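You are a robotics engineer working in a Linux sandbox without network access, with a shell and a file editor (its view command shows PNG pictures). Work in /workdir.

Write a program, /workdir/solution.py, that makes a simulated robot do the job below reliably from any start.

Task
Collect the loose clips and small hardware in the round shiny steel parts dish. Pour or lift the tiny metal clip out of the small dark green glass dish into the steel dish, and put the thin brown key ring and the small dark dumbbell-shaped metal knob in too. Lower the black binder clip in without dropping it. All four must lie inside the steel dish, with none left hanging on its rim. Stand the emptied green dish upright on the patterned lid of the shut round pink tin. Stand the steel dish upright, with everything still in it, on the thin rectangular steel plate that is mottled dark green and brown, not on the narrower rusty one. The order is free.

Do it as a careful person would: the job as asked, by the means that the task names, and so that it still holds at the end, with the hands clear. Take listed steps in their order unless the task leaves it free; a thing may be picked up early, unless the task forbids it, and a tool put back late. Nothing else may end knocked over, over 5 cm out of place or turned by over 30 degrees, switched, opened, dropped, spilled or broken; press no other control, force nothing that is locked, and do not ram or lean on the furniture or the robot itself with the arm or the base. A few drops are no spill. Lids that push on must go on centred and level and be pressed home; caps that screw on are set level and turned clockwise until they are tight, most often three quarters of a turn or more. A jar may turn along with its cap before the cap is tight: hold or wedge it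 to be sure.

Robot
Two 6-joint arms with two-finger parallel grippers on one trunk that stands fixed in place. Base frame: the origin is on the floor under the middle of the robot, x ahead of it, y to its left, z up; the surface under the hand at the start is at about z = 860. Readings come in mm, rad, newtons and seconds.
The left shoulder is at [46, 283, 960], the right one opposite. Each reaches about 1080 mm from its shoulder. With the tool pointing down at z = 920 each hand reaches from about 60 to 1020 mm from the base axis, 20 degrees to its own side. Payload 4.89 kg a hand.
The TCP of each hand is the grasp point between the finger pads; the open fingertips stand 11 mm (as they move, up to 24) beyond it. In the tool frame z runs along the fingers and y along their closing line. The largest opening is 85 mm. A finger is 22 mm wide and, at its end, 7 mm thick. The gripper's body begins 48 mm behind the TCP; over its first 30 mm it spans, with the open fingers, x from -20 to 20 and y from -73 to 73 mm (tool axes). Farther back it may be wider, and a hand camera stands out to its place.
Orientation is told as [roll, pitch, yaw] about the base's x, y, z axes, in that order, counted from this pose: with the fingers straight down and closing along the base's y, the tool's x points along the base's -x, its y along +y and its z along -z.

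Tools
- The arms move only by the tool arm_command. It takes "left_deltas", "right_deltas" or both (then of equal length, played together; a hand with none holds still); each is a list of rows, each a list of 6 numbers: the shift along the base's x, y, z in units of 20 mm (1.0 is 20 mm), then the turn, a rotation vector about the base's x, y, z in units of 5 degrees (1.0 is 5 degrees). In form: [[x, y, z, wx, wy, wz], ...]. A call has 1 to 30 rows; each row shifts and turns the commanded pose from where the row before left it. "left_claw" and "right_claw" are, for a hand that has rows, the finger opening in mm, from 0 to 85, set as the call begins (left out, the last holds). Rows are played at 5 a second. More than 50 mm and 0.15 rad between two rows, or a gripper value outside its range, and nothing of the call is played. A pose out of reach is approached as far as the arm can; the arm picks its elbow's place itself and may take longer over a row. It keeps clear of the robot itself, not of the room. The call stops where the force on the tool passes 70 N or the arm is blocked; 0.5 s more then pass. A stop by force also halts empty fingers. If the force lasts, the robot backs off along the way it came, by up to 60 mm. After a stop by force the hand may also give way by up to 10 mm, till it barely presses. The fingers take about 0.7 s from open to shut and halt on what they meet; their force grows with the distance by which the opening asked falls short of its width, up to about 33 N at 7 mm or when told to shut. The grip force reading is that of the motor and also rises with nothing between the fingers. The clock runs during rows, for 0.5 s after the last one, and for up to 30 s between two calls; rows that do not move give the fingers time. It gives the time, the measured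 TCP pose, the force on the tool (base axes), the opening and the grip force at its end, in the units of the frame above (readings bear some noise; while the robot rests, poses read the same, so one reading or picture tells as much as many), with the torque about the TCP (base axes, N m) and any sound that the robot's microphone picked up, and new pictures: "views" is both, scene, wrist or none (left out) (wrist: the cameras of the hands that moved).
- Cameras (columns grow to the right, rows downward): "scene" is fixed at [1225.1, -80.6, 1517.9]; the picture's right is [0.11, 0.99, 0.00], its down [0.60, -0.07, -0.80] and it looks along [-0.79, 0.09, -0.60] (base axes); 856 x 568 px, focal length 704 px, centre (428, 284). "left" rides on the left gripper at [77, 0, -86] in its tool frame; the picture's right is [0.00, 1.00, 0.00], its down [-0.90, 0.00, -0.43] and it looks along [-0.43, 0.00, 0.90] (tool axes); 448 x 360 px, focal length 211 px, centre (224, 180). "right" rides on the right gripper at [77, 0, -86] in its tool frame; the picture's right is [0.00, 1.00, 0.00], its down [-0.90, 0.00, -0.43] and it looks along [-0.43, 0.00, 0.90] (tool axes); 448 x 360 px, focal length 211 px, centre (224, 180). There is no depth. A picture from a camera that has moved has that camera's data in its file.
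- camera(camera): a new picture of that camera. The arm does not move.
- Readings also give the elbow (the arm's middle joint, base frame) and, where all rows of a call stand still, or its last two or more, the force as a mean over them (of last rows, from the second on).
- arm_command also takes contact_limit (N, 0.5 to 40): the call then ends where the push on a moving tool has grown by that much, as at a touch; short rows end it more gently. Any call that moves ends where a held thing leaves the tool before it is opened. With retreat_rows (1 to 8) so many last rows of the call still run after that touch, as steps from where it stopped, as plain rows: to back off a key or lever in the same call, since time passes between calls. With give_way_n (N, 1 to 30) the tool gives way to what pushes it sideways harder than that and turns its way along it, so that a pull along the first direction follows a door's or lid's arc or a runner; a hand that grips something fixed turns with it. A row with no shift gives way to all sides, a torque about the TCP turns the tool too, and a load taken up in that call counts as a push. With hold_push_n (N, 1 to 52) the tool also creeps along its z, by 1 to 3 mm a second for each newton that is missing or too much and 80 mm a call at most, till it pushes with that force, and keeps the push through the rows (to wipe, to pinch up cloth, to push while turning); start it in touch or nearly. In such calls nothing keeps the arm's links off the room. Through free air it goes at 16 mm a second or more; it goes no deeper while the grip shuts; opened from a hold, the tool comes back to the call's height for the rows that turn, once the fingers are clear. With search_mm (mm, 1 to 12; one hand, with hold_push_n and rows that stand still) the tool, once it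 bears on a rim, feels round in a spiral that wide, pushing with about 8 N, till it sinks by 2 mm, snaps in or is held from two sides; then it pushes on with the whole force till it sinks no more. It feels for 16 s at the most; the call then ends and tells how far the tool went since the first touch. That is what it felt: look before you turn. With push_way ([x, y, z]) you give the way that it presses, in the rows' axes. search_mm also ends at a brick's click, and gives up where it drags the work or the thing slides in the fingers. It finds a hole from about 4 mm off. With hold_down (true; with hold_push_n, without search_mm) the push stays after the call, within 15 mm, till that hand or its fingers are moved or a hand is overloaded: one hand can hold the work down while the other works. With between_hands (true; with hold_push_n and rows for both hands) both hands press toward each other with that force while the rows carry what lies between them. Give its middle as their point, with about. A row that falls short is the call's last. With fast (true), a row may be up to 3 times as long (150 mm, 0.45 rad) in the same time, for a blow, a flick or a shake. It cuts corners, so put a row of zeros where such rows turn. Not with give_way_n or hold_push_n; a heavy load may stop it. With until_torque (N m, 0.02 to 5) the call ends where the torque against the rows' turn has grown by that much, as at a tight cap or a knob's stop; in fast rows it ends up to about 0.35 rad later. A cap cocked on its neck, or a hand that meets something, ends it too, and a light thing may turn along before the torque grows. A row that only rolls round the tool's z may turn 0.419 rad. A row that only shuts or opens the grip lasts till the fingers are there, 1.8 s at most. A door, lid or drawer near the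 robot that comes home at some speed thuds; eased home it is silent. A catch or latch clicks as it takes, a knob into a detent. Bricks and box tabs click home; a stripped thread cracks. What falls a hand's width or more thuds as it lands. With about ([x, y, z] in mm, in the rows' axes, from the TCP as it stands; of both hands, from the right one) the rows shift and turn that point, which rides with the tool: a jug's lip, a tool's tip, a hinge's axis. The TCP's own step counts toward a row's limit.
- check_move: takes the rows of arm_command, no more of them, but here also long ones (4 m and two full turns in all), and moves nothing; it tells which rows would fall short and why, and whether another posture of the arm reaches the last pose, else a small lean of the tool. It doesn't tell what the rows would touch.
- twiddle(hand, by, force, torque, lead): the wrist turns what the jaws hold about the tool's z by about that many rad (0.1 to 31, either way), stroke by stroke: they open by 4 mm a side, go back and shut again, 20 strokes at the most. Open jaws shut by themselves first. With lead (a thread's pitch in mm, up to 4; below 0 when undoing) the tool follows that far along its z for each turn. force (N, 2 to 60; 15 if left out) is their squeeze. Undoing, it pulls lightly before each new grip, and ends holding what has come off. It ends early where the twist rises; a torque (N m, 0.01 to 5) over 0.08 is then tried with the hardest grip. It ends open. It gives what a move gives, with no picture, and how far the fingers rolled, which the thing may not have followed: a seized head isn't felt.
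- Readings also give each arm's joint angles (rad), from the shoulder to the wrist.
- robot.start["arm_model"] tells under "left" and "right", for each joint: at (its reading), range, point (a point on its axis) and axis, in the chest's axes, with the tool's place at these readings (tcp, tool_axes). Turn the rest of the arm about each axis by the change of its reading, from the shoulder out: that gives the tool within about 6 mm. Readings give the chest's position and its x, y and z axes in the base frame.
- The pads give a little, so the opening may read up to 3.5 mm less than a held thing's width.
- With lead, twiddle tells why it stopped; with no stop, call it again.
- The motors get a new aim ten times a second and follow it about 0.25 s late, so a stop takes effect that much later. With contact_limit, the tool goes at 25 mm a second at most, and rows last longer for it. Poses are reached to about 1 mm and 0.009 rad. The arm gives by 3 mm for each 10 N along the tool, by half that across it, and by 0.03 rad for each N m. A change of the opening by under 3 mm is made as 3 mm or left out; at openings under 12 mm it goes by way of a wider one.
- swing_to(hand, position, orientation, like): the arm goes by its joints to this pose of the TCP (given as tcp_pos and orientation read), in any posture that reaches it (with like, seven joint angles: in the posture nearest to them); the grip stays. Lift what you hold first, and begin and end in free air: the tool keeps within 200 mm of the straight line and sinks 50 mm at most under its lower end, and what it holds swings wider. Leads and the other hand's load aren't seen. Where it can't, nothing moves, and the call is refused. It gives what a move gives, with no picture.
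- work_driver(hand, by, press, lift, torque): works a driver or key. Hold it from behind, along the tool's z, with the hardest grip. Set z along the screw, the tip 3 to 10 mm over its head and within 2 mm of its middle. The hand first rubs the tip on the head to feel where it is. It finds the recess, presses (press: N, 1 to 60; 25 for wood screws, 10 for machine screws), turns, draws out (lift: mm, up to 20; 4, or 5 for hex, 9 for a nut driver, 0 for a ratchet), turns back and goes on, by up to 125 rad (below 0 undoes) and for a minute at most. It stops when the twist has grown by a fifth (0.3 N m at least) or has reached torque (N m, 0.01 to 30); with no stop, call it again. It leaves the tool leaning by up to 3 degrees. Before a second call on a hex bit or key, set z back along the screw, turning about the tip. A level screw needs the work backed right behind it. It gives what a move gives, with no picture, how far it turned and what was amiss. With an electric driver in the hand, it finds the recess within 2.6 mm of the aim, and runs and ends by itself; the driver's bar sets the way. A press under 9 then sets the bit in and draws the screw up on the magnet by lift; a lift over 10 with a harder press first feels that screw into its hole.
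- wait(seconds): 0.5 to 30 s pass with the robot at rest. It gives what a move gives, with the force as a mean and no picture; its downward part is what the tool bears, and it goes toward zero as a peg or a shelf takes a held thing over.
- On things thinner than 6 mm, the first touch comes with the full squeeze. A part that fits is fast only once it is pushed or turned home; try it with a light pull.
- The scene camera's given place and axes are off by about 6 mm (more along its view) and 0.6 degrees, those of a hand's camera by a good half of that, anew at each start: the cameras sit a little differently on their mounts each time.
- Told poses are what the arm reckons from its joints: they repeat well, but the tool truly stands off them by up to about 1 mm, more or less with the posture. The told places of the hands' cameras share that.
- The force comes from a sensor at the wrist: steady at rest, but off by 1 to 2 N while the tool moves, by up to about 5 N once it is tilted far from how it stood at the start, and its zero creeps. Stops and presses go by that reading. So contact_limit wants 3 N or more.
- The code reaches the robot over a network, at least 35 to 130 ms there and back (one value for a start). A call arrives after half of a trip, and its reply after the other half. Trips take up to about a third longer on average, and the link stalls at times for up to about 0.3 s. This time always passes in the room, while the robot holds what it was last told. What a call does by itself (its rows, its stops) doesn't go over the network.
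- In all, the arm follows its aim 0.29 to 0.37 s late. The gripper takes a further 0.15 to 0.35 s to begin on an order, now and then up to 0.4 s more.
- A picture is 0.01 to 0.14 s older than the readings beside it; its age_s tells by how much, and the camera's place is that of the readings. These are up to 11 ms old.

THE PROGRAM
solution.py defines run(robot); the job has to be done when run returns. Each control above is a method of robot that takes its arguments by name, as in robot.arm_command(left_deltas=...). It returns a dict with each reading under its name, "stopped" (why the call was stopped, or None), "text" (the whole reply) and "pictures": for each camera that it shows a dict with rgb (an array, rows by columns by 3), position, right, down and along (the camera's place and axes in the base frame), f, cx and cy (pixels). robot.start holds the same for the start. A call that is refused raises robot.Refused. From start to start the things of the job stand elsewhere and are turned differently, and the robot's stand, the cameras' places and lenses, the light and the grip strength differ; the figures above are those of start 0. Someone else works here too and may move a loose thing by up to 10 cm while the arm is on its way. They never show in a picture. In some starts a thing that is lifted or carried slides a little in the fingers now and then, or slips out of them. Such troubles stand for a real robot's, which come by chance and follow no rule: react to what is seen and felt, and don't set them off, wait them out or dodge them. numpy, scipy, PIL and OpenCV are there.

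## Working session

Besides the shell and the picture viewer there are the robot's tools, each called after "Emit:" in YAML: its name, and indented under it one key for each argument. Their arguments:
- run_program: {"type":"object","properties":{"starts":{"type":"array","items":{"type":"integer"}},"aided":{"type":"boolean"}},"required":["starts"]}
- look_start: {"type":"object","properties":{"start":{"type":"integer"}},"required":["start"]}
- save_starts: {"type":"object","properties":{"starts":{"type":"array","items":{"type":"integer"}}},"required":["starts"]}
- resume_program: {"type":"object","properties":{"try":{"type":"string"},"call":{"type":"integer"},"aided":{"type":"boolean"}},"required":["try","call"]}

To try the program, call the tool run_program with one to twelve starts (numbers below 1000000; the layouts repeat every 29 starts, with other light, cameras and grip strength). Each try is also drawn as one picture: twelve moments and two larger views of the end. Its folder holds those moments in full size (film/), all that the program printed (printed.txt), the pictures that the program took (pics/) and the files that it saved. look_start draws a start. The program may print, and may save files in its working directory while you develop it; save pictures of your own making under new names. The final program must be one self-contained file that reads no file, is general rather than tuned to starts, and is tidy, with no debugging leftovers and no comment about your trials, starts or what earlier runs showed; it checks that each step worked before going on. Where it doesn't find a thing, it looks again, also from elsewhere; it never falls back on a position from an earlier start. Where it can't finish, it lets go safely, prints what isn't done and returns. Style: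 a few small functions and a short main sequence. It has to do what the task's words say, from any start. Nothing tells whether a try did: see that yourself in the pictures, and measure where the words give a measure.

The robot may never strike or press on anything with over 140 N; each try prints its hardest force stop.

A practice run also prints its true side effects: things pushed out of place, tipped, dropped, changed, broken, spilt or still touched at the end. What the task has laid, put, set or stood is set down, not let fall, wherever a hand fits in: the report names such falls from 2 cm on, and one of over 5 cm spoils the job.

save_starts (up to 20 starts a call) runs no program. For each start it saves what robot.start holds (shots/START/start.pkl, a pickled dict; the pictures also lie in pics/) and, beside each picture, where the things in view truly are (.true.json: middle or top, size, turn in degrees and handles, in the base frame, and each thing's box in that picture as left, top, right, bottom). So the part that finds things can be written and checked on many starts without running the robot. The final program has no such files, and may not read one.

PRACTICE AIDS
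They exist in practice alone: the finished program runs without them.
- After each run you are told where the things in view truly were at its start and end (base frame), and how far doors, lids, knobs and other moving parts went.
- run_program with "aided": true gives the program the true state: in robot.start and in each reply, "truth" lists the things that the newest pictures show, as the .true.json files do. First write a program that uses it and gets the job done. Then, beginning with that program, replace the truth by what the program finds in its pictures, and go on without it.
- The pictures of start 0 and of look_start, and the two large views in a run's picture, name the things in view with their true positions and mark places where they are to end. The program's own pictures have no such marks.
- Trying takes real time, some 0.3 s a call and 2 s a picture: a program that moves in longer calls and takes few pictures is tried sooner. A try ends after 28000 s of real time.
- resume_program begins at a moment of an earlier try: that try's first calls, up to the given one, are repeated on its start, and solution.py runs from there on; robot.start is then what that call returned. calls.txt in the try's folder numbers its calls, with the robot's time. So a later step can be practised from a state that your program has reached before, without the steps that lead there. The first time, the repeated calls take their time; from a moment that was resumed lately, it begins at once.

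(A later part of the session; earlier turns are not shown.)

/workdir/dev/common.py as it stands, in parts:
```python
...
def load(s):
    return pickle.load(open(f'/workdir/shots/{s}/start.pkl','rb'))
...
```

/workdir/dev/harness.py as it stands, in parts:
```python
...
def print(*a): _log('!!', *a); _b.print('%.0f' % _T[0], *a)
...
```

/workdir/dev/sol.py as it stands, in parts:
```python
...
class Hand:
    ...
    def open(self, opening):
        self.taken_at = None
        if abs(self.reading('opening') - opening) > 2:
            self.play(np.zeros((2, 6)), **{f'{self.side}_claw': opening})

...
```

View /workdir/runs/020_start710385/film.png

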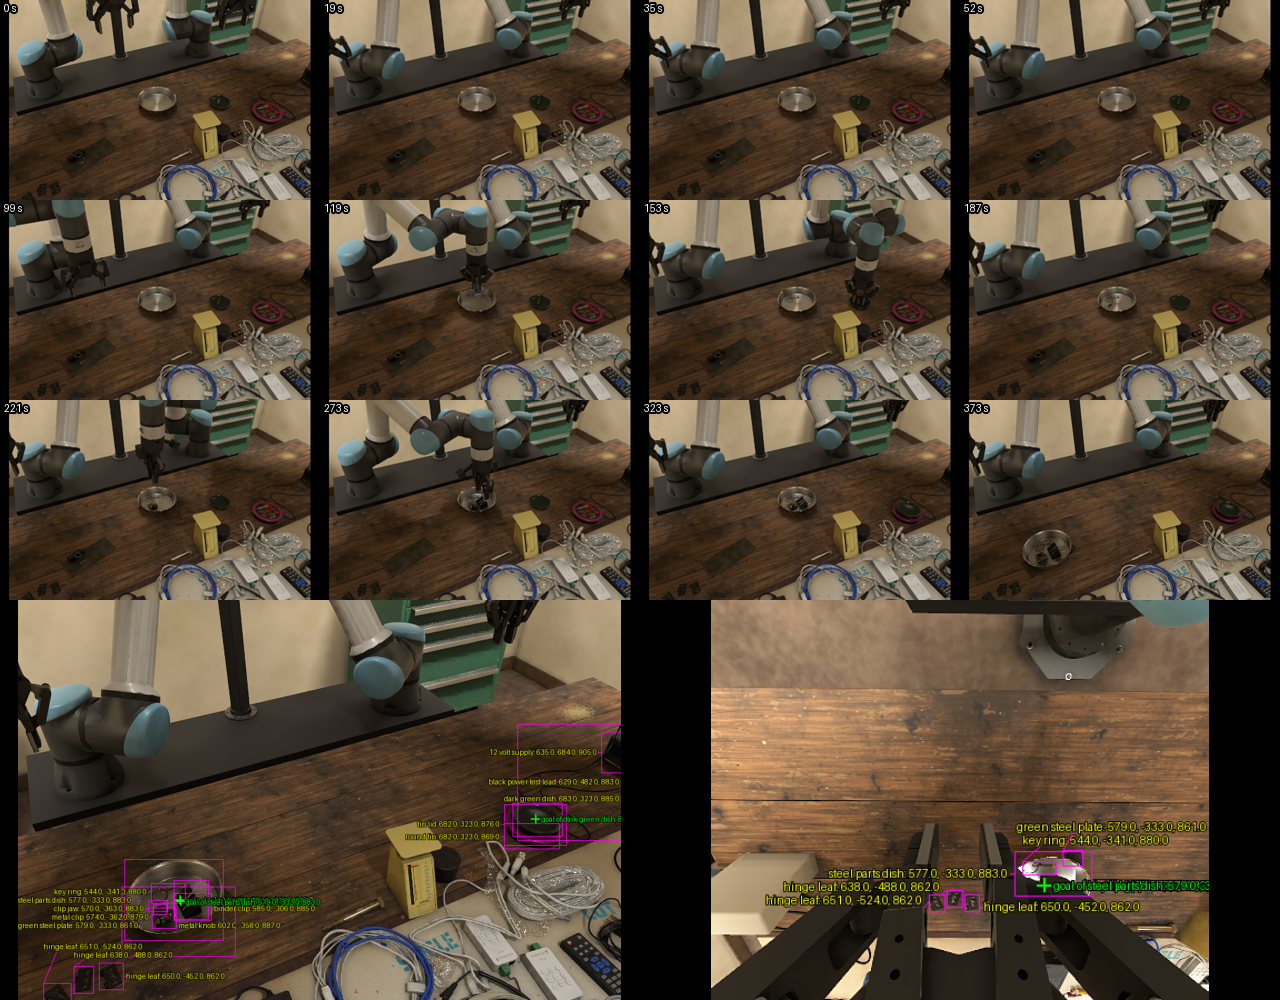

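```bash
cd /workdir/runs; ls 020_start710385 020_start710385/film; ls 020_start710385/pics | tail -8; for d in 020_*; do echo $d $(cat $d/printed.txt | tr '\n' '|'); done
```

```text
020_start710385:
calls.txt
film
film.png
pics
printed.txt
solution.py

020_start710385/film:
00_0s.png
01_19s.png
02_35s.png
03_52s.png
04_99s.png
05_119s.png
06_153s.png
07_187s.png
08_221s.png
09_273s.png
10_323s.png
11_373s.png
219_right.json
219_right.png
221_right.json
221_right.png
223_right.json
223_right.png
225_right.json
225_right.png
020_start127547 All done.|
020_start269811 All done.|
020_start280339 All done.|
020_start32390 All done.|
020_start39119 All done.|
020_start427082 All done.|
020_start502313 All done.|
020_start514460 All done.|
020_start710385 All done.|
020_start84102 All done.|
020_start874431 All done.|
020_start913938 All done.|
```

```bash
cd /workdir/dev; cat > fin.py <<'EOF'
import glob,json,cv2,numpy as np,sys,re
def crop(f,xy,z,half):
    j=json.load(open(f[:-4]+'.json')); im=cv2.imread(f)
    s=np.linspace(-half,half,210); g=np.stack(np.meshgrid(s,s,indexing='ij'),-1)+xy
    ray=np.insert(g,2,z,-1)-j['position']; u,v=(ray@np.array(j[a])/(ray@np.array(j['along'])) for a in ('right','down'))
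    return cv2.remap(im,np.float32(j['cx']+j['f']*u-.5),np.float32(j['cy']+j['f']*v-.5),cv2.INTER_CUBIC)
a,b=[],[]
for d in sorted(glob.glob('/workdir/runs/%s_*'%sys.argv[1])):
    fs=sorted(glob.glob(d+'/pics/*.png'),key=lambda f:int(f.split('/')[-1].split('_')[0]))
    r=[f for f in fs if 'right' in f][-5]; l=[f for f in fs if 'left' in f][-1]
    for f,out,half in ((r,a,95),(l,b,75)):
        j=json.load(open(f[:-4]+'.json')); xy=np.array(j['position'][:2])+(30,0)
        im=crop(f,xy,880,half); cv2.putText(im,d.split('start')[1],(3,14),0,.45,(0,255,255),1); out.append(im)
ims=a+b
cv2.imwrite('a.png',np.vstack([np.hstack(ims[i:i+6]) for i in range(0,len(ims),6)]))
EOF
python fin.py 020
```

```text
(no output)
```

View /workdir/dev/a.png

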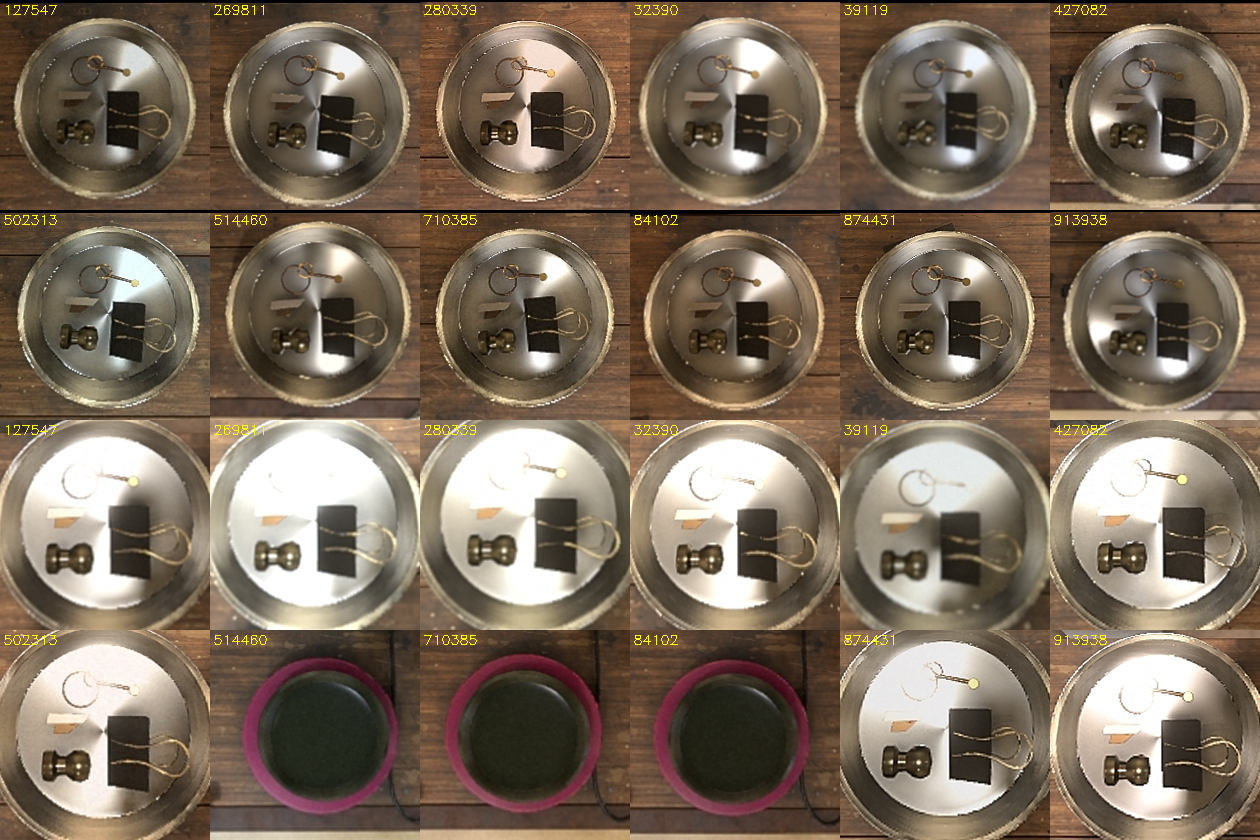

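```bash
cd /workdir; python - <<'EOF'
import random
random.seed(77)
print([29*random.randrange(100,34000)+l for l in range(6,23)])
EOF
cmp solution.py runs/020_start710385/solution.py && echo same
```

```text
[483204, 622289, 377907, 459949, 369934, 221571, 558465, 908003, 454879, 279372, 954348, 7528, 534952, 56801, 947769, 331085, 366350]
same
```

Emit:
run_program:
  starts: [483204,622289,377907,459949,369934,221571,558465,908003,454879]

```text
start 483204: the program ran to its end; ended at 380 s after 193 calls; force stops 0; side effects: none; picture: runs/021_start483204/film.png
truly, at the start (base frame, mm): binder clip middle [573.0, -203.0, 871.0], turned -175.0 degrees; steel parts dish middle [556.0, -35.0, 881.0], turned -93.0 degrees; metal clip middle [600.0, 200.0, 868.0], turned 90.0 degrees; key ring middle [500.0, -336.0, 864.0], turned -170.0 degrees; metal knob middle [766.0, 151.0, 871.0], turned 90.0 degrees; dark green dish middle [600.0, 200.0, 866.0], turned 90.0 degrees; tin lid middle [732.0, 323.0, 876.0], turned 90.0 degrees; green steel plate middle [606.0, -220.0, 861.0], turned 173.0 degrees; clip jaw middle [597.0, 197.0, 872.0], turned to -0.0 degrees (shut 0.0, open 25.0); scale pan middle [745.0, 25.0, 972.0], slid to 0.0 (shut 0.0, open 20.0); round steel block middle [742.0, 101.0, 877.0], turned 90.0 degrees; round tin middle [732.0, 323.0, 869.0], turned 90.0 degrees; spring scale middle [766.0, 23.0, 904.0], turned 84.0 degrees; clip handle middle [573.0, -191.0, 873.0], turned to -0.0 degrees (shut 0.0, open 32.0); wrapped cable hank middle [829.0, 225.0, 882.0], turned 90.0 degrees; black power test lead middle [679.0, 482.0, 883.0]
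truly, at the end (base frame, mm): binder clip middle [615.0, -195.0, 885.0], turned 1.0 degrees; steel parts dish middle [605.0, -221.0, 883.0], turned -92.0 degrees; metal clip middle [601.0, -249.0, 879.0], turned 48.0 degrees; key ring middle [572.0, -226.0, 880.0], turned 92.0 degrees; metal knob middle [629.0, -246.0, 887.0], turned 89.0 degrees; dark green dish middle [733.0, 323.0, 885.0], turned 89.0 degrees; tin lid middle [732.0, 323.0, 876.0], turned 90.0 degrees; green steel plate middle [606.0, -220.0, 861.0], turned 173.0 degrees; black power test lead middle [679.0, 482.0, 883.0]; clip jaw middle [597.0, -249.0, 883.0], turned to -0.0 degrees (shut 0.0, open 25.0); hinge leaf middle [688.0, -488.0, 862.0], turned 76.0 degrees; figure-eight plug middle [700.0, -600.0, 897.0], turned 90.0 degrees; hinge leaf middle [700.0, -452.0, 862.0], turned 98.0 degrees; hinge leaf middle [701.0, -524.0, 862.0], turned 110.0 degrees; clip handle middle [616.0, -207.0, 887.0], turned to -0.0 degrees (shut 0.0, open 32.0); supply switch middle [719.0, 616.0, 908.0], turned to -12.0 degrees (shut -12.0, open 12.0)
truly, parts that move: clip jaw turns from 0 (shut) to 25 (open) degrees: -0 at the start, -0 to -0 on the way, -0 at the end; scale pan slides from 0 (shut) to 20 (open) mm: 0 at the start, 0 to 0 on the way, 0 at the end; clip handle turns from 0 (shut) to 32 (open) degrees: -0 at the start, -0 to -0 on the way, -0 at the end; supply switch turns from -12 (shut) to 12 (open) degrees: -12 at the start, -12 to -12 on the way, -12 at the end; up key slides from 0 (shut) to 1 (open) mm: -0 at the start, -0 to -0 on the way, -0 at the end; right key slides from 0 (shut) to 1 (open) mm: -0 at the start, -0 to -0 on the way, -0 at the end; preset store key slides from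 0 (shut) to 1 (open) mm: -0 at the start, -0 to -0 on the way, -0 at the end; zoom in key slides from 0 (shut) to 1 (open) mm: -0 at the start, -0 to -0 on the way, -0 at the end
All done.

start 622289: the program ran to its end; ended at 404 s after 211 calls; force stops 0; side effects: none; picture: runs/021_start622289/film.png
truly, at the start (base frame, mm): binder clip middle [589.0, -397.0, 871.0], turned 7.0 degrees; steel parts dish middle [309.0, 39.0, 881.0], turned -176.0 degrees; metal clip middle [500.0, 200.0, 868.0], turned 90.0 degrees; key ring middle [337.0, -364.0, 864.0], turned 16.0 degrees; metal knob middle [666.0, 151.0, 871.0], turned 90.0 degrees; dark green dish middle [500.0, 200.0, 866.0], turned 90.0 degrees; tin lid middle [632.0, 323.0, 876.0], turned 90.0 degrees; green steel plate middle [556.0, -381.0, 861.0], turned -5.0 degrees; scale pan middle [645.0, 25.0, 972.0], slid to 0.0 (shut 0.0, open 20.0); clip jaw middle [497.0, 197.0, 872.0], turned to -0.0 degrees (shut 0.0, open 25.0); round steel block middle [642.0, 101.0, 877.0], turned 90.0 degrees; spring scale middle [666.0, 23.0, 904.0], turned 84.0 degrees; round tin middle [632.0, 323.0, 869.0], turned 90.0 degrees; white signal lead middle [742.0, 74.0, 866.0]; wrapped cable hank middle [729.0, 225.0, 882.0], turned 90.0 degrees; long power lead middle [765.0, 65.0, 873.0]
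truly, at the end (base frame, mm): binder clip middle [576.0, -356.0, 885.0], turned -4.0 degrees; steel parts dish middle [558.0, -381.0, 883.0], turned -179.0 degrees; metal clip middle [553.0, -410.0, 879.0], turned 45.0 degrees; key ring middle [528.0, -383.0, 880.0], turned 88.0 degrees; metal knob middle [582.0, -410.0, 887.0], turned 84.0 degrees; dark green dish middle [632.0, 324.0, 885.0], turned 90.0 degrees; tin lid middle [632.0, 323.0, 876.0], turned 90.0 degrees; green steel plate middle [556.0, -381.0, 861.0], turned -4.0 degrees; clip jaw middle [549.0, -410.0, 883.0], turned to -0.0 degrees (shut 0.0, open 25.0); black power test lead middle [579.0, 482.0, 883.0]; clip handle middle [575.0, -368.0, 887.0], turned to -0.0 degrees (shut 0.0, open 32.0); hinge leaf middle [588.0, -488.0, 862.0], turned 76.0 degrees; figure-eight plug middle [600.0, -600.0, 897.0], turned 90.0 degrees; hinge leaf middle [600.0, -452.0, 862.0], turned 98.0 degrees; hinge leaf middle [601.0, -524.0, 862.0], turned 110.0 degrees; supply switch middle [619.0, 616.0, 908.0], turned to -12.0 degrees (shut -12.0, open 12.0)
truly, parts that move: scale pan slides from 0 (shut) to 20 (open) mm: 0 at the start, 0 to 0 on the way, 0 at the end; clip jaw turns from 0 (shut) to 25 (open) degrees: -0 at the start, -0 to -0 on the way, -0 at the end; clip handle turns from 0 (shut) to 32 (open) degrees: -0 at the start, -0 to -0 on the way, -0 at the end; supply switch turns from -12 (shut) to 12 (open) degrees: -12 at the start, -12 to -12 on the way, -12 at the end; home key slides from 0 (shut) to 1 (open) mm: -0 at the start, -0 to -0 on the way, -0 at the end
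Could not put the key ring in the steel dish: the fingers did not shut on it
All done.

start 377907: the program ran to its end; ended at 378 s after 195 calls; force stops 0; side effects: none; picture: runs/021_start377907/film.png
truly, at the start (base frame, mm): binder clip middle [689.0, -209.0, 871.0], turned 7.0 degrees; steel parts dish middle [417.0, 22.0, 881.0], turned -5.0 degrees; metal clip middle [600.0, 250.0, 868.0], turned 90.0 degrees; key ring middle [430.0, -250.0, 864.0], turned -173.0 degrees; metal knob middle [766.0, 201.0, 871.0], turned 90.0 degrees; dark green dish middle [600.0, 250.0, 866.0], turned 90.0 degrees; tin lid middle [732.0, 373.0, 876.0], turned 90.0 degrees; green steel plate middle [656.0, -193.0, 861.0], turned -4.0 degrees; clip jaw middle [597.0, 247.0, 872.0], turned to -0.0 degrees (shut 0.0, open 25.0); scale pan middle [745.0, 75.0, 972.0], slid to 0.0 (shut 0.0, open 20.0); round steel block middle [742.0, 151.0, 877.0], turned 90.0 degrees; clip handle middle [691.0, -220.0, 873.0], turned to -0.0 degrees (shut 0.0, open 32.0); spring scale middle [766.0, 73.0, 904.0], turned 84.0 degrees; round tin middle [732.0, 373.0, 869.0], turned 90.0 degrees
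truly, at the end (base frame, mm): binder clip middle [660.0, -162.0, 885.0], turned 5.0 degrees; steel parts dish middle [652.0, -192.0, 883.0], turned -1.0 degrees; metal clip middle [651.0, -221.0, 879.0], turned 52.0 degrees; key ring middle [621.0, -196.0, 880.0], turned 96.0 degrees; metal knob middle [674.0, -215.0, 887.0], turned 93.0 degrees; dark green dish middle [732.0, 375.0, 885.0], turned 90.0 degrees; tin lid middle [732.0, 373.0, 876.0], turned 90.0 degrees; green steel plate middle [656.0, -193.0, 861.0], turned -4.0 degrees; red test plug middle [655.0, 695.0, 963.0], turned 90.0 degrees; black power test lead middle [679.0, 532.0, 883.0]; figure-eight plug middle [700.0, -550.0, 897.0], turned 90.0 degrees; hinge leaf middle [688.0, -438.0, 862.0], turned 76.0 degrees; hinge leaf middle [701.0, -474.0, 862.0], turned 110.0 degrees; hinge leaf middle [700.0, -402.0, 862.0], turned 98.0 degrees
truly, parts that move: clip jaw turns from 0 (shut) to 25 (open) degrees: -0 at the start, -0 to -0 on the way, -0 at the end; scale pan slides from 0 (shut) to 20 (open) mm: 0 at the start, 0 to 0 on the way, 0 at the end; clip handle turns from 0 (shut) to 32 (open) degrees: -0 at the start, -0 to -0 on the way, -0 at the end; supply switch turns from -12 (shut) to 12 (open) degrees: -12 at the start, -12 to -12 on the way, -12 at the end; preset store key slides from 0 (shut) to 1 (open) mm: -0 at the start, -0 to -0 on the way, -0 at the end; up key slides from 0 (shut) to 1 (open) mm: -0 at the start, -0 to -0 on the way, -0 at the end; right key slides from 0 (shut) to 1 (open) mm: -0 at the start, -0 to -0 on the way, -0 at the end; home key slides from 0 (shut) to 1 (open) mm: -0 at the start, -0 to -0 on the way, -0 at the end
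All done.

start 459949: the program ran to its end; ended at 375 s after 196 calls; force stops 0; side effects: none; picture: runs/021_start459949/film.png
truly, at the start (base frame, mm): binder clip middle [512.0, -390.0, 871.0], turned 148.0 degrees; steel parts dish middle [393.0, 29.0, 881.0], turned 86.0 degrees; metal clip middle [550.0, 150.0, 868.0], turned 90.0 degrees; key ring middle [506.0, -7.0, 864.0], turned -74.0 degrees; metal knob middle [716.0, 101.0, 871.0], turned 90.0 degrees; dark green dish middle [550.0, 150.0, 866.0], turned 90.0 degrees; tin lid middle [682.0, 273.0, 876.0], turned 90.0 degrees; green steel plate middle [528.0, -423.0, 861.0], turned 136.0 degrees; clip jaw middle [547.0, 147.0, 872.0], turned to -0.0 degrees (shut 0.0, open 25.0); round tin middle [682.0, 273.0, 869.0], turned 90.0 degrees; black power test lead middle [629.0, 432.0, 883.0]; scale pan middle [695.0, -25.0, 972.0], slid to 0.0 (shut 0.0, open 20.0); clip handle middle [519.0, -380.0, 873.0], turned to -0.0 degrees (shut 0.0, open 32.0); round steel block middle [692.0, 51.0, 877.0], turned 90.0 degrees; long bolt middle [711.0, -137.0, 868.0], turned 90.0 degrees; red test plug middle [605.0, 595.0, 963.0], turned 90.0 degrees
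truly, at the end (base frame, mm): binder clip middle [540.0, -393.0, 885.0], turned 0.0 degrees; steel parts dish middle [529.0, -422.0, 883.0], turned 85.0 degrees; metal clip middle [525.0, -450.0, 879.0], turned 47.0 degrees; key ring middle [498.0, -422.0, 880.0], turned 94.0 degrees; metal knob middle [552.0, -447.0, 887.0], turned 87.0 degrees; dark green dish middle [682.0, 273.0, 885.0], turned 89.0 degrees; tin lid middle [682.0, 273.0, 876.0], turned 90.0 degrees; green steel plate middle [528.0, -423.0, 861.0], turned 136.0 degrees; clip jaw middle [521.0, -450.0, 883.0], turned to -0.0 degrees (shut 0.0, open 25.0); clip handle middle [540.0, -405.0, 887.0], turned to -0.0 degrees (shut 0.0, open 32.0); black power test lead middle [629.0, 432.0, 883.0]; hinge leaf middle [638.0, -538.0, 862.0], turned 76.0 degrees; 12 volt supply middle [635.0, 634.0, 905.0], turned 0.0 degrees; hinge leaf middle [650.0, -502.0, 862.0], turned 98.0 degrees; hinge leaf middle [651.0, -574.0, 862.0], turned 110.0 degrees
truly, parts that move: clip jaw turns from 0 (shut) to 25 (open) degrees: -0 at the start, -0 to -0 on the way, -0 at the end; scale pan slides from 0 (shut) to 20 (open) mm: 0 at the start, 0 to 0 on the way, 0 at the end; clip handle turns from 0 (shut) to 32 (open) degrees: -0 at the start, -0 to 0.2 on the way, -0 at the end; supply switch turns from -12 (shut) to 12 (open) degrees: -12 at the start, -12 to -12 on the way, -12 at the end; up key slides from 0 (shut) to 1 (open) mm: -0 at the start, -0 to -0 on the way, -0 at the end; right key slides from 0 (shut) to 1 (open) mm: -0 at the start, -0 to -0 on the way, -0 at the end; preset store key slides from 0 (shut) to 1 (open) mm: -0 at the start, -0 to -0 on the way, -0 at the end; all channels key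 slides from 0 (shut) to 1 (open) mm: -0 at the start, -0 to -0 on the way, -0 at the end
All done.

start 369934: the program ran to its end; ended at 368 s after 193 calls; force stops 0; side effects: none; picture: runs/021_start369934/film.png
truly, at the start (base frame, mm): binder clip middle [650.0, -397.0, 871.0], turned -162.0 degrees; steel parts dish middle [509.0, -82.0, 881.0], turned -159.0 degrees; metal clip middle [600.0, 150.0, 868.0], turned 90.0 degrees; key ring middle [542.0, -219.0, 864.0], turned 22.0 degrees; metal knob middle [766.0, 101.0, 871.0], turned 90.0 degrees; dark green dish middle [600.0, 150.0, 866.0], turned 90.0 degrees; tin lid middle [732.0, 273.0, 876.0], turned 90.0 degrees; green steel plate middle [685.0, -406.0, 861.0], turned -173.0 degrees; clip jaw middle [597.0, 148.0, 872.0], turned to -0.0 degrees (shut 0.0, open 25.0); clip handle middle [646.0, -385.0, 873.0], turned to -0.0 degrees (shut 0.0, open 32.0); scale pan middle [745.0, -25.0, 972.0], slid to 0.0 (shut 0.0, open 20.0); round tin middle [732.0, 273.0, 869.0], turned 90.0 degrees; round steel block middle [742.0, 52.0, 877.0], turned 90.0 degrees; hinge leaf middle [700.0, -502.0, 862.0], turned 98.0 degrees; black power test lead middle [679.0, 433.0, 883.0]; long bolt middle [761.0, -137.0, 868.0], turned 90.0 degrees
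truly, at the end (base frame, mm): binder clip middle [690.0, -375.0, 885.0], turned 7.0 degrees; steel parts dish middle [682.0, -405.0, 883.0], turned -154.0 degrees; metal clip middle [682.0, -433.0, 879.0], turned 53.0 degrees; key ring middle [651.0, -411.0, 880.0], turned 96.0 degrees; metal knob middle [705.0, -426.0, 887.0], turned 94.0 degrees; dark green dish middle [732.0, 274.0, 885.0], turned 90.0 degrees; tin lid middle [732.0, 273.0, 876.0], turned 90.0 degrees; green steel plate middle [685.0, -406.0, 861.0], turned -173.0 degrees; clip jaw middle [678.0, -433.0, 883.0], turned to -0.0 degrees (shut 0.0, open 25.0); black power test lead middle [679.0, 433.0, 883.0]; clip handle middle [692.0, -387.0, 887.0], turned to -0.0 degrees (shut 0.0, open 32.0); hinge leaf middle [688.0, -538.0, 862.0], turned 76.0 degrees; hinge leaf middle [700.0, -502.0, 862.0], turned 98.0 degrees; hinge leaf middle [701.0, -573.0, 862.0], turned 110.0 degrees
truly, parts that move: clip jaw turns from 0 (shut) to 25 (open) degrees: -0 at the start, -0 to -0 on the way, -0 at the end; clip handle turns from 0 (shut) to 32 (open) degrees: -0 at the start, -0 to -0 on the way, -0 at the end; scale pan slides from 0 (shut) to 20 (open) mm: 0 at the start, 0 to 0 on the way, 0 at the end; supply switch turns from -12 (shut) to 12 (open) degrees: -12 at the start, -12 to -12 on the way, -12 at the end; up key slides from 0 (shut) to 1 (open) mm: -0 at the start, -0 to -0 on the way, -0 at the end; right key slides from 0 (shut) to 1 (open) mm: -0 at the start, -0 to -0 on the way, -0 at the end; preset store key slides from 0 (shut) to 1 (open) mm: -0 at the start, -0 to -0 on the way, -0 at the end
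All done.

start 221571: the program ran to its end; ended at 382 s after 195 calls; force stops 0; side effects: none; picture: runs/021_start221571/film.png
truly, at the start (base frame, mm): binder clip middle [724.0, -295.0, 871.0], turned 96.0 degrees; steel parts dish middle [447.0, 8.0, 881.0], turned -94.0 degrees; metal clip middle [550.0, 200.0, 868.0], turned 90.0 degrees; key ring middle [527.0, -211.0, 864.0], turned -163.0 degrees; metal knob middle [716.0, 151.0, 871.0], turned 90.0 degrees; dark green dish middle [550.0, 200.0, 866.0], turned 90.0 degrees; tin lid middle [682.0, 323.0, 876.0], turned 90.0 degrees; green steel plate middle [708.0, -328.0, 861.0], turned 85.0 degrees; clip jaw middle [547.0, 197.0, 872.0], turned to -0.0 degrees (shut 0.0, open 25.0); clip handle middle [736.0, -294.0, 873.0], turned to -0.0 degrees (shut 0.0, open 32.0); scale pan middle [695.0, 25.0, 972.0], slid to 0.0 (shut 0.0, open 20.0); gasket eye middle [757.0, -126.0, 871.0], turned 88.0 degrees; long bolt middle [711.0, -87.0, 868.0], turned 90.0 degrees; round tin middle [682.0, 323.0, 869.0], turned 90.0 degrees; round steel block middle [692.0, 101.0, 877.0], turned 90.0 degrees; hinge leaf middle [650.0, -452.0, 862.0], turned 98.0 degrees
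truly, at the end (base frame, mm): binder clip middle [722.0, -299.0, 885.0], turned 0.0 degrees; steel parts dish middle [709.0, -329.0, 883.0], turned -94.0 degrees; metal clip middle [703.0, -357.0, 879.0], turned 48.0 degrees; key ring middle [678.0, -331.0, 880.0], turned 92.0 degrees; metal knob middle [731.0, -353.0, 887.0], turned 87.0 degrees; dark green dish middle [684.0, 325.0, 885.0], turned 90.0 degrees; tin lid middle [682.0, 323.0, 876.0], turned 90.0 degrees; green steel plate middle [708.0, -328.0, 861.0], turned 85.0 degrees; black power test lead middle [629.0, 482.0, 883.0]; hinge leaf middle [638.0, -488.0, 862.0], turned 76.0 degrees; figure-eight plug middle [650.0, -600.0, 897.0], turned 90.0 degrees; hinge leaf middle [650.0, -452.0, 862.0], turned 98.0 degrees; hinge leaf middle [651.0, -524.0, 862.0], turned 110.0 degrees; mains plug middle [583.0, -790.0, 930.0], turned 90.0 degrees; clip jaw middle [699.0, -357.0, 883.0], turned to -0.0 degrees (shut 0.0, open 25.0); round tin middle [682.0, 323.0, 869.0], turned 90.0 degrees
truly, parts that move: clip jaw turns from 0 (shut) to 25 (open) degrees: -0 at the start, -0 to -0 on the way, -0 at the end; clip handle turns from 0 (shut) to 32 (open) degrees: -0 at the start, -0 to -0 on the way, -0 at the end; scale pan slides from 0 (shut) to 20 (open) mm: 0 at the start, 0 to 0 on the way, 0 at the end; supply switch turns from -12 (shut) to 12 (open) degrees: -12 at the start, -12 to -12 on the way, -12 at the end; up key slides from 0 (shut) to 1 (open) mm: -0 at the start, -0 to -0 on the way, -0 at the end; preset store key slides from 0 (shut) to 1 (open) mm: -0 at the start, -0 to -0 on the way, -0 at the end; right key slides from 0 (shut) to 1 (open) mm: -0 at the start, -0 to -0 on the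 way, -0 at the end; home key slides from 0 (shut) to 1 (open) mm: -0 at the start, -0 to -0 on the way, -0 at the end
All done.

start 558465: the program ran to its end; ended at 359 s after 193 calls; force stops 0; side effects: none; picture: runs/021_start558465/film.png
truly, at the start (base frame, mm): binder clip middle [528.0, -289.0, 871.0], turned 104.0 degrees; steel parts dish middle [388.0, -34.0, 881.0], turned 125.0 degrees; metal clip middle [500.0, 250.0, 868.0], turned 90.0 degrees; key ring middle [254.0, -212.0, 864.0], turned 76.0 degrees; metal knob middle [666.0, 201.0, 871.0], turned 90.0 degrees; dark green dish middle [500.0, 250.0, 866.0], turned 90.0 degrees; tin lid middle [632.0, 373.0, 876.0], turned 90.0 degrees; green steel plate middle [516.0, -324.0, 861.0], turned 92.0 degrees; scale pan middle [645.0, 75.0, 972.0], slid to 0.0 (shut 0.0, open 20.0); clip jaw middle [497.0, 247.0, 872.0], turned to -0.0 degrees (shut 0.0, open 25.0); round steel block middle [642.0, 151.0, 877.0], turned 90.0 degrees; clip handle middle [539.0, -286.0, 873.0], turned to -0.0 degrees (shut 0.0, open 32.0); spring scale middle [666.0, 73.0, 904.0], turned 84.0 degrees; round tin middle [632.0, 373.0, 869.0], turned 90.0 degrees; long bolt middle [661.0, -37.0, 868.0], turned 90.0 degrees; gasket eye middle [707.0, -76.0, 871.0], turned 88.0 degrees
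truly, at the end (base frame, mm): binder clip middle [523.0, -291.0, 885.0], turned 3.0 degrees; steel parts dish middle [512.0, -321.0, 883.0], turned 128.0 degrees; metal clip middle [508.0, -351.0, 879.0], turned 50.0 degrees; key ring middle [483.0, -329.0, 880.0], turned 97.0 degrees; metal knob middle [536.0, -346.0, 887.0], turned 92.0 degrees; dark green dish middle [632.0, 373.0, 885.0], turned 89.0 degrees; tin lid middle [632.0, 373.0, 876.0], turned 90.0 degrees; green steel plate middle [516.0, -324.0, 861.0], turned 92.0 degrees; clip jaw middle [504.0, -351.0, 883.0], turned to -0.0 degrees (shut 0.0, open 25.0); black power test lead middle [579.0, 532.0, 883.0]; clip handle middle [524.0, -303.0, 887.0], turned to -0.0 degrees (shut 0.0, open 32.0); figure-eight plug middle [600.0, -550.0, 897.0], turned 90.0 degrees; hinge leaf middle [588.0, -438.0, 862.0], turned 76.0 degrees; hinge leaf middle [601.0, -474.0, 862.0], turned 110.0 degrees; hinge leaf middle [600.0, -402.0, 862.0], turned 98.0 degrees; round tin middle [632.0, 373.0, 869.0], turned 90.0 degrees
truly, parts that move: scale pan slides from 0 (shut) to 20 (open) mm: 0 at the start, 0 to 0 on the way, 0 at the end; clip jaw turns from 0 (shut) to 25 (open) degrees: -0 at the start, -0 to -0 on the way, -0 at the end; clip handle turns from 0 (shut) to 32 (open) degrees: -0 at the start, -0 to -0 on the way, -0 at the end; supply switch turns from -12 (shut) to 12 (open) degrees: -12 at the start, -12 to -12 on the way, -12 at the end; home key slides from 0 (shut) to 1 (open) mm: -0 at the start, -0 to -0 on the way, -0 at the end
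All done.

start 908003: the program ran to its end; ended at 400 s after 207 calls; force stops 0; side effects: none; picture: runs/021_start908003/film.png
truly, at the start (base frame, mm): binder clip middle [653.0, -135.0, 871.0], turned 103.0 degrees; steel parts dish middle [471.0, -26.0, 881.0], turned 173.0 degrees; metal clip middle [550.0, 200.0, 868.0], turned 90.0 degrees; key ring middle [421.0, -356.0, 864.0], turned -122.0 degrees; metal knob middle [716.0, 151.0, 871.0], turned 90.0 degrees; dark green dish middle [550.0, 200.0, 866.0], turned 90.0 degrees; tin lid middle [682.0, 323.0, 876.0], turned 90.0 degrees; green steel plate middle [641.0, -170.0, 861.0], turned 92.0 degrees; clip jaw middle [547.0, 197.0, 872.0], turned to -0.0 degrees (shut 0.0, open 25.0); scale pan middle [695.0, 25.0, 972.0], slid to 0.0 (shut 0.0, open 20.0); round steel block middle [692.0, 101.0, 877.0], turned 90.0 degrees; round tin middle [682.0, 323.0, 869.0], turned 90.0 degrees; spring scale middle [716.0, 23.0, 904.0], turned 84.0 degrees; black power test lead middle [629.0, 482.0, 883.0]; clip handle middle [665.0, -133.0, 873.0], turned to -0.0 degrees (shut 0.0, open 32.0); wrapped cable hank middle [779.0, 225.0, 882.0], turned 90.0 degrees
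truly, at the end (base frame, mm): binder clip middle [649.0, -142.0, 885.0], turned 3.0 degrees; steel parts dish middle [638.0, -170.0, 883.0], turned 175.0 degrees; metal clip middle [637.0, -198.0, 879.0], turned 50.0 degrees; key ring middle [607.0, -172.0, 880.0], turned 95.0 degrees; metal knob middle [661.0, -195.0, 887.0], turned 90.0 degrees; dark green dish middle [682.0, 331.0, 885.0], turned 89.0 degrees; tin lid middle [682.0, 323.0, 876.0], turned 90.0 degrees; green steel plate middle [641.0, -170.0, 861.0], turned 92.0 degrees; red test plug middle [605.0, 645.0, 963.0], turned 90.0 degrees; black power test lead middle [629.0, 482.0, 883.0]; hinge leaf middle [638.0, -488.0, 862.0], turned 76.0 degrees; figure-eight plug middle [650.0, -600.0, 897.0], turned 90.0 degrees; hinge leaf middle [650.0, -452.0, 862.0], turned 98.0 degrees; hinge leaf middle [651.0, -524.0, 862.0], turned 110.0 degrees; 12 volt supply middle [635.0, 684.0, 905.0], turned 0.0 degrees; mains plug middle [583.0, -790.0, 930.0], turned 90.0 degrees
truly, parts that move: clip jaw turns from 0 (shut) to 25 (open) degrees: -0 at the start, -0 to -0 on the way, -0 at the end; scale pan slides from 0 (shut) to 20 (open) mm: 0 at the start, 0 to 0 on the way, 0 at the end; clip handle turns from 0 (shut) to 32 (open) degrees: -0 at the start, -0 to -0 on the way, -0 at the end; supply switch turns from -12 (shut) to 12 (open) degrees: -12 at the start, -12 to -12 on the way, -12 at the end; up key slides from 0 (shut) to 1 (open) mm: -0 at the start, -0 to -0 on the way, -0 at the end; preset store key slides from 0 (shut) to 1 (open) mm: -0 at the start, -0 to -0 on the way, -0 at the end; right key slides from 0 (shut) to 1 (open) mm: -0 at the start, -0 to -0 on the way, -0 at the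 end; home key slides from 0 (shut) to 1 (open) mm: -0 at the start, -0 to -0 on the way, -0 at the end
Could not put the key ring in the steel dish: the fingers did not shut on it
All done.

start 454879: the program ran to its end; ended at 363 s after 195 calls; force stops 0; side effects: none; picture: runs/021_start454879/film.png
truly, at the start (base frame, mm): binder clip middle [511.0, -261.0, 871.0], turned -77.0 degrees; steel parts dish middle [506.0, 112.0, 881.0], turned -178.0 degrees; key ring middle [553.0, -96.0, 864.0], turned 152.0 degrees; metal knob middle [766.0, 201.0, 871.0], turned 90.0 degrees; dark green dish middle [600.0, 250.0, 866.0], turned 90.0 degrees; tin lid middle [732.0, 373.0, 876.0], turned 90.0 degrees; green steel plate middle [523.0, -226.0, 861.0], turned -88.0 degrees; clip jaw middle [597.0, 247.0, 872.0], turned to -0.0 degrees (shut 0.0, open 25.0); clip handle middle [499.0, -263.0, 873.0], turned to -0.0 degrees (shut 0.0, open 32.0); scale pan middle [745.0, 75.0, 972.0], slid to 0.0 (shut 0.0, open 20.0); round tin middle [732.0, 373.0, 869.0], turned 90.0 degrees; round steel block middle [742.0, 151.0, 877.0], turned 90.0 degrees; black power test lead middle [679.0, 532.0, 883.0]; spring scale middle [766.0, 73.0, 904.0], turned 84.0 degrees; hinge leaf middle [700.0, -402.0, 862.0], turned 98.0 degrees; long bolt middle [761.0, -37.0, 868.0], turned 90.0 degrees
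truly, at the end (base frame, mm): binder clip middle [538.0, -202.0, 885.0], turned -2.0 degrees; steel parts dish middle [524.0, -226.0, 883.0], turned -180.0 degrees; metal clip middle [519.0, -252.0, 879.0], turned 46.0 degrees; key ring middle [493.0, -228.0, 880.0], turned 92.0 degrees; metal knob middle [545.0, -252.0, 887.0], turned 87.0 degrees; dark green dish middle [732.0, 375.0, 885.0], turned 90.0 degrees; tin lid middle [732.0, 373.0, 876.0], turned 90.0 degrees; green steel plate middle [523.0, -226.0, 861.0], turned -88.0 degrees; clip jaw middle [515.0, -252.0, 883.0], turned to -0.0 degrees (shut 0.0, open 25.0); clip handle middle [538.0, -214.0, 887.0], turned to -0.0 degrees (shut 0.0, open 32.0); black power test lead middle [679.0, 532.0, 883.0]; red test plug middle [655.0, 695.0, 963.0], turned 90.0 degrees; figure-eight plug middle [700.0, -550.0, 897.0], turned 90.0 degrees; hinge leaf middle [688.0, -438.0, 862.0], turned 76.0 degrees; hinge leaf middle [701.0, -474.0, 862.0], turned 110.0 degrees
truly, parts that move: clip jaw turns from 0 (shut) to 25 (open) degrees: -0 at the start, -0 to -0 on the way, -0 at the end; clip handle turns from 0 (shut) to 32 (open) degrees: -0 at the start, -0 to -0 on the way, -0 at the end; scale pan slides from 0 (shut) to 20 (open) mm: 0 at the start, 0 to 0 on the way, 0 at the end; supply switch turns from -12 (shut) to 12 (open) degrees: -12 at the start, -12 to -12 on the way, -12 at the end; preset store key slides from 0 (shut) to 1 (open) mm: -0 at the start, -0 to -0 on the way, -0 at the end; up key slides from 0 (shut) to 1 (open) mm: -0 at the start, -0 to -0 on the way, -0 at the end; left key slides from 0 (shut) to 1 (open) mm: -0 at the start, -0 to -0 on the way, -0 at the end; right key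 slides from 0 (shut) to 1 (open) mm: -0 at the start, -0 to -0 on the way, -0 at the end
All done.
```

```bash
cd /workdir/runs; for s in 622289 908003; do echo == $s; sed -n '55,92p' 021_start$s/calls.txt | cut -c1-170; done; ls 021_start908003/pics | grep png | tr '\n' ' '
```

```text
== 622289
55 108.4 s arm_command
56 110.3 s arm_command
57 111.8 s arm_command
58 114.1 s arm_command
59 116.2 s arm_command
60 117.1 s arm_command
61 118.8 s arm_command
62 120.3 s arm_command
63 122.3 s arm_command
64 123.8 s arm_command
65 126.5 s arm_command
66 126.6 s camera
67 129.3 s arm_command
68 130.8 s arm_command
69 130.9 s camera
70 133.8 s arm_command
71 133.9 s camera
72 137.0 s arm_command
73 138.5 s arm_command
74 141.1 s arm_command
75 143.1 s arm_command
76 144.1 s arm_command
77 145.8 s arm_command
78 147.3 s arm_command
79 148.4 s arm_command
80 153.0 s arm_command
81 153.0 s camera
82 155.0 s arm_command
83 156.8 s arm_command
84 158.3 s arm_command
85 159.9 s arm_command
86 159.9 s camera
87 161.4 s arm_command
88 164.8 s arm_command
89 167.5 s arm_command
90 167.5 s camera
91 170.8 s arm_command
92 170.9 s camera
== 908003
55 107.5 s arm_command
56 110.1 s arm_command
57 112.2 s arm_command
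58 113.2 s arm_command
59 114.8 s arm_command
60 116.6 s arm_command
61 118.6 s arm_command
62 121.2 s arm_command
63 121.3 s camera
64 123.7 s arm_command
65 123.8 s camera
66 126.7 s arm_command
67 126.8 s camera
68 132.3 s arm_command
69 134.2 s arm_command
70 136.8 s arm_command
71 139.0 s arm_command
72 139.9 s arm_command
73 141.8 s arm_command
74 143.6 s arm_command
75 144.6 s arm_command
76 150.5 s arm_command
77 150.6 s camera
78 152.7 s arm_command
79 154.6 s arm_command
80 156.2 s arm_command
81 157.8 s arm_command
82 157.9 s camera
83 159.5 s arm_command
84 162.7 s arm_command
85 162.8 s camera
86 166.1 s arm_command
87 168.9 s arm_command
88 169.0 s camera
89 170.0 s arm_command
90 170.1 s camera
91 172.4 s arm_command
92 174.4 s arm_command
000_left.png 000_right.png 000_scene.png 003_left.png 006_left.png 008_left.png 011_left.png 013_left.png 017_right.png 020_right.png 022_right.png 025_right.png 027_right.png 031_left.png 033_left.png 036_left.png 038_left.png 041_left.png 043_left.png 047_right.png 049_right.png 052_right.png 054_right.png 056_right.png 059_right.png 061_right.png 064_right.png 078_right.png 080_right.png 083_right.png 096_right.png 101_right.png 105_right.png 109_left.png 111_left.png 124_left.png 129_left.png 134_right.png 138_left.png 151_left.png 156_left.png 161_right.png 164_right.png 176_right.png 181_right.png 186_left.png 188_left.png 202_left.png 207_left.png 210_left.png 213_right.png 215_right.png 233_right.png 235_right.png 237_right.png 239_right.png 241_right.png 
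```

```bash
cd /workdir/dev; ls ../runs/021_start622289/pics | grep png | tr '\n' ' '; cat > mos.py <<'EOF'
import sys,cv2,numpy as np,json,glob
ims=[]
for a in sys.argv[2:]:
    run,k=a.split(':'); f=glob.glob('/workdir/runs/%s/pics/%s_*.png'%(run,k))[0]
    im=cv2.imread(f); j=json.load(open(f[:-4]+'.json'))
    cv2.putText(im,'%s %s cam %d %d'%(run[9:],k,*j['position'][:2]),(3,14),0,.5,(0,255,255),1); ims.append(im[:260])
n=int(sys.argv[1]); ims+=[ims[0]*0]*(-len(ims)%n)
cv2.imwrite('a.png',np.vstack([np.hstack(ims[i:i+n]) for i in range(0,len(ims),n)]))
EOF
R=021_start908003; python mos.py 3 $R:064 $R:078 $R:080 $R:083 $R:186 $R:188 $R:202 $R:207 $R:210
```

```text
000_left.png 000_right.png 000_scene.png 003_left.png 006_left.png 008_left.png 011_left.png 013_left.png 017_right.png 020_right.png 022_right.png 025_right.png 027_right.png 031_left.png 033_left.png 036_left.png 038_left.png 041_left.png 043_left.png 047_right.png 049_right.png 052_right.png 054_right.png 056_right.png 059_right.png 063_left.png 067_right.png 082_left.png 086_right.png 088_right.png 100_right.png 106_right.png 111_left.png 113_left.png 115_left.png 128_left.png 133_left.png 137_left.png 140_left.png 152_left.png 158_left.png 161_left.png 165_right.png 177_right.png 183_right.png 187_left.png 189_left.png 204_left.png 209_left.png 211_left.png 215_right.png 218_left.png 237_right.png 239_right.png 241_right.png 243_right.png 245_right.png 
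```

View /workdir/dev/a.png

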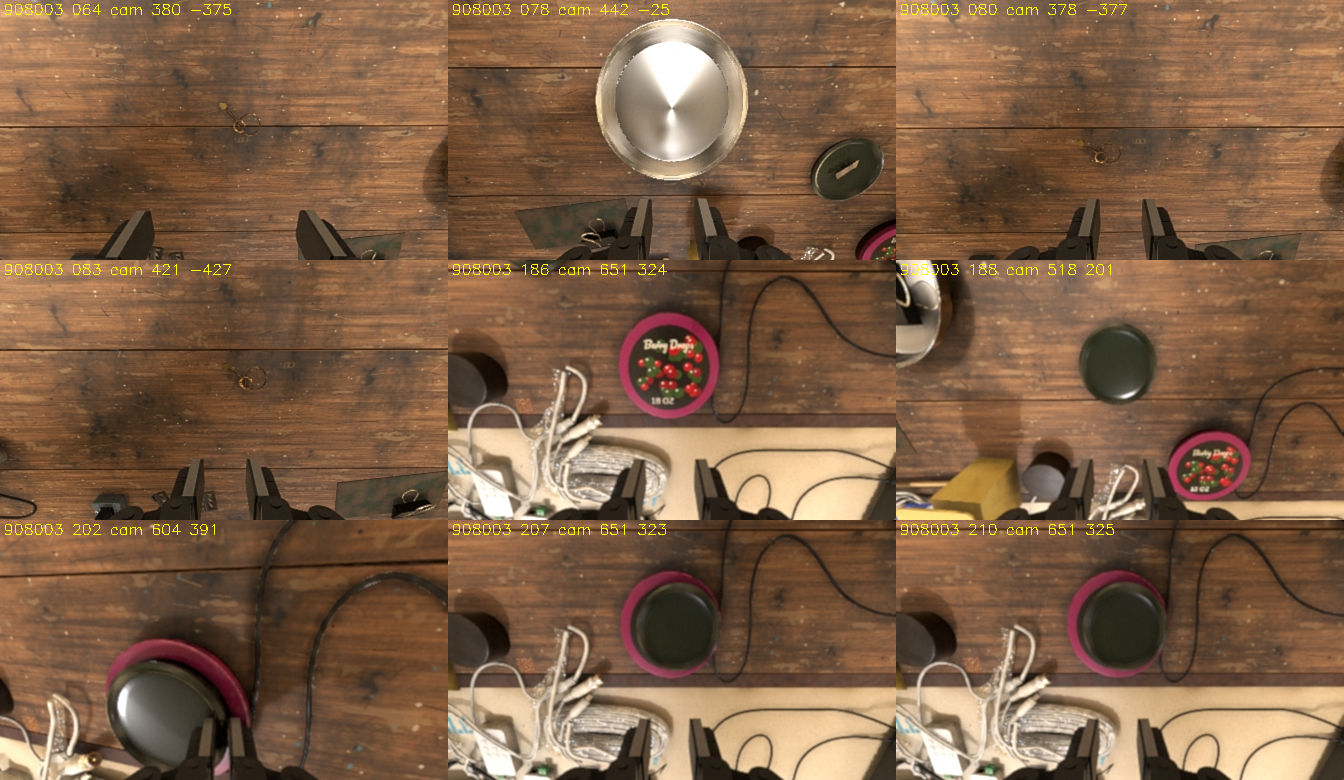

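```bash
cd /workdir/dev; cat > held.py <<'EOF'
import glob,json,cv2,numpy as np,sys
ims=[]
for d in sorted(glob.glob('/workdir/runs/02[01]_*')):
    fs=sorted(glob.glob(d+'/pics/*_left.png'),key=lambda f:int(f.split('/')[-1].split('_')[0]))
    c=[(f,json.load(open(f[:-4]+'.json'))) for f in fs]
    c=[(f,j) for f,j in c if j['position'][2]<1010 and j['position'][1]>280]
    f,j=c[-1]; im=cv2.imread(f)[100:270,85:275].copy(); cv2.putText(im,'%s z%.1f'%(d.split('start')[1],j['position'][2]),(3,14),0,.45,(0,255,255),1); ims.append(im)
n=7; ims+=[ims[0]*0]*(-len(ims)%n)
top=np.vstack([np.hstack(ims[i:i+n]) for i in range(0,len(ims),n)])
R='/workdir/runs/021_start622289/pics/'
b=np.hstack([cv2.imread(R+k+'_right.png')[:260] for k in ('067','086','088')])[:,:top.shape[1]]
cv2.imwrite('a.png',np.vstack([top,b]))
for k in ('067','086','088'): print(json.load(open(R+k+'_right.json'))['position'])
EOF
python held.py; sed -n '168,188p' ../runs/021_start908003/calls.txt
```

```text
[331.6, -360.6, 1115.5]
[332.8, -360.1, 1115.5]
[301.9, -315.4, 1115.0]
168 330.0 s arm_command
169 332.2 s arm_command
170 332.3 s camera
171 333.9 s arm_command
172 335.7 s arm_command
173 337.3 s arm_command
174 338.5 s arm_command
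175 338.6 s camera
176 339.6 s arm_command
177 339.7 s camera
178 350.0 s arm_command
179 353.9 s arm_command
180 354.0 s camera
181 357.2 s arm_command
182 357.3 s camera
183 358.8 s arm_command
184 360.6 s arm_command
185 362.0 s arm_command
186 364.4 s arm_command
187 366.6 s arm_command
188 368.2 s arm_command
```

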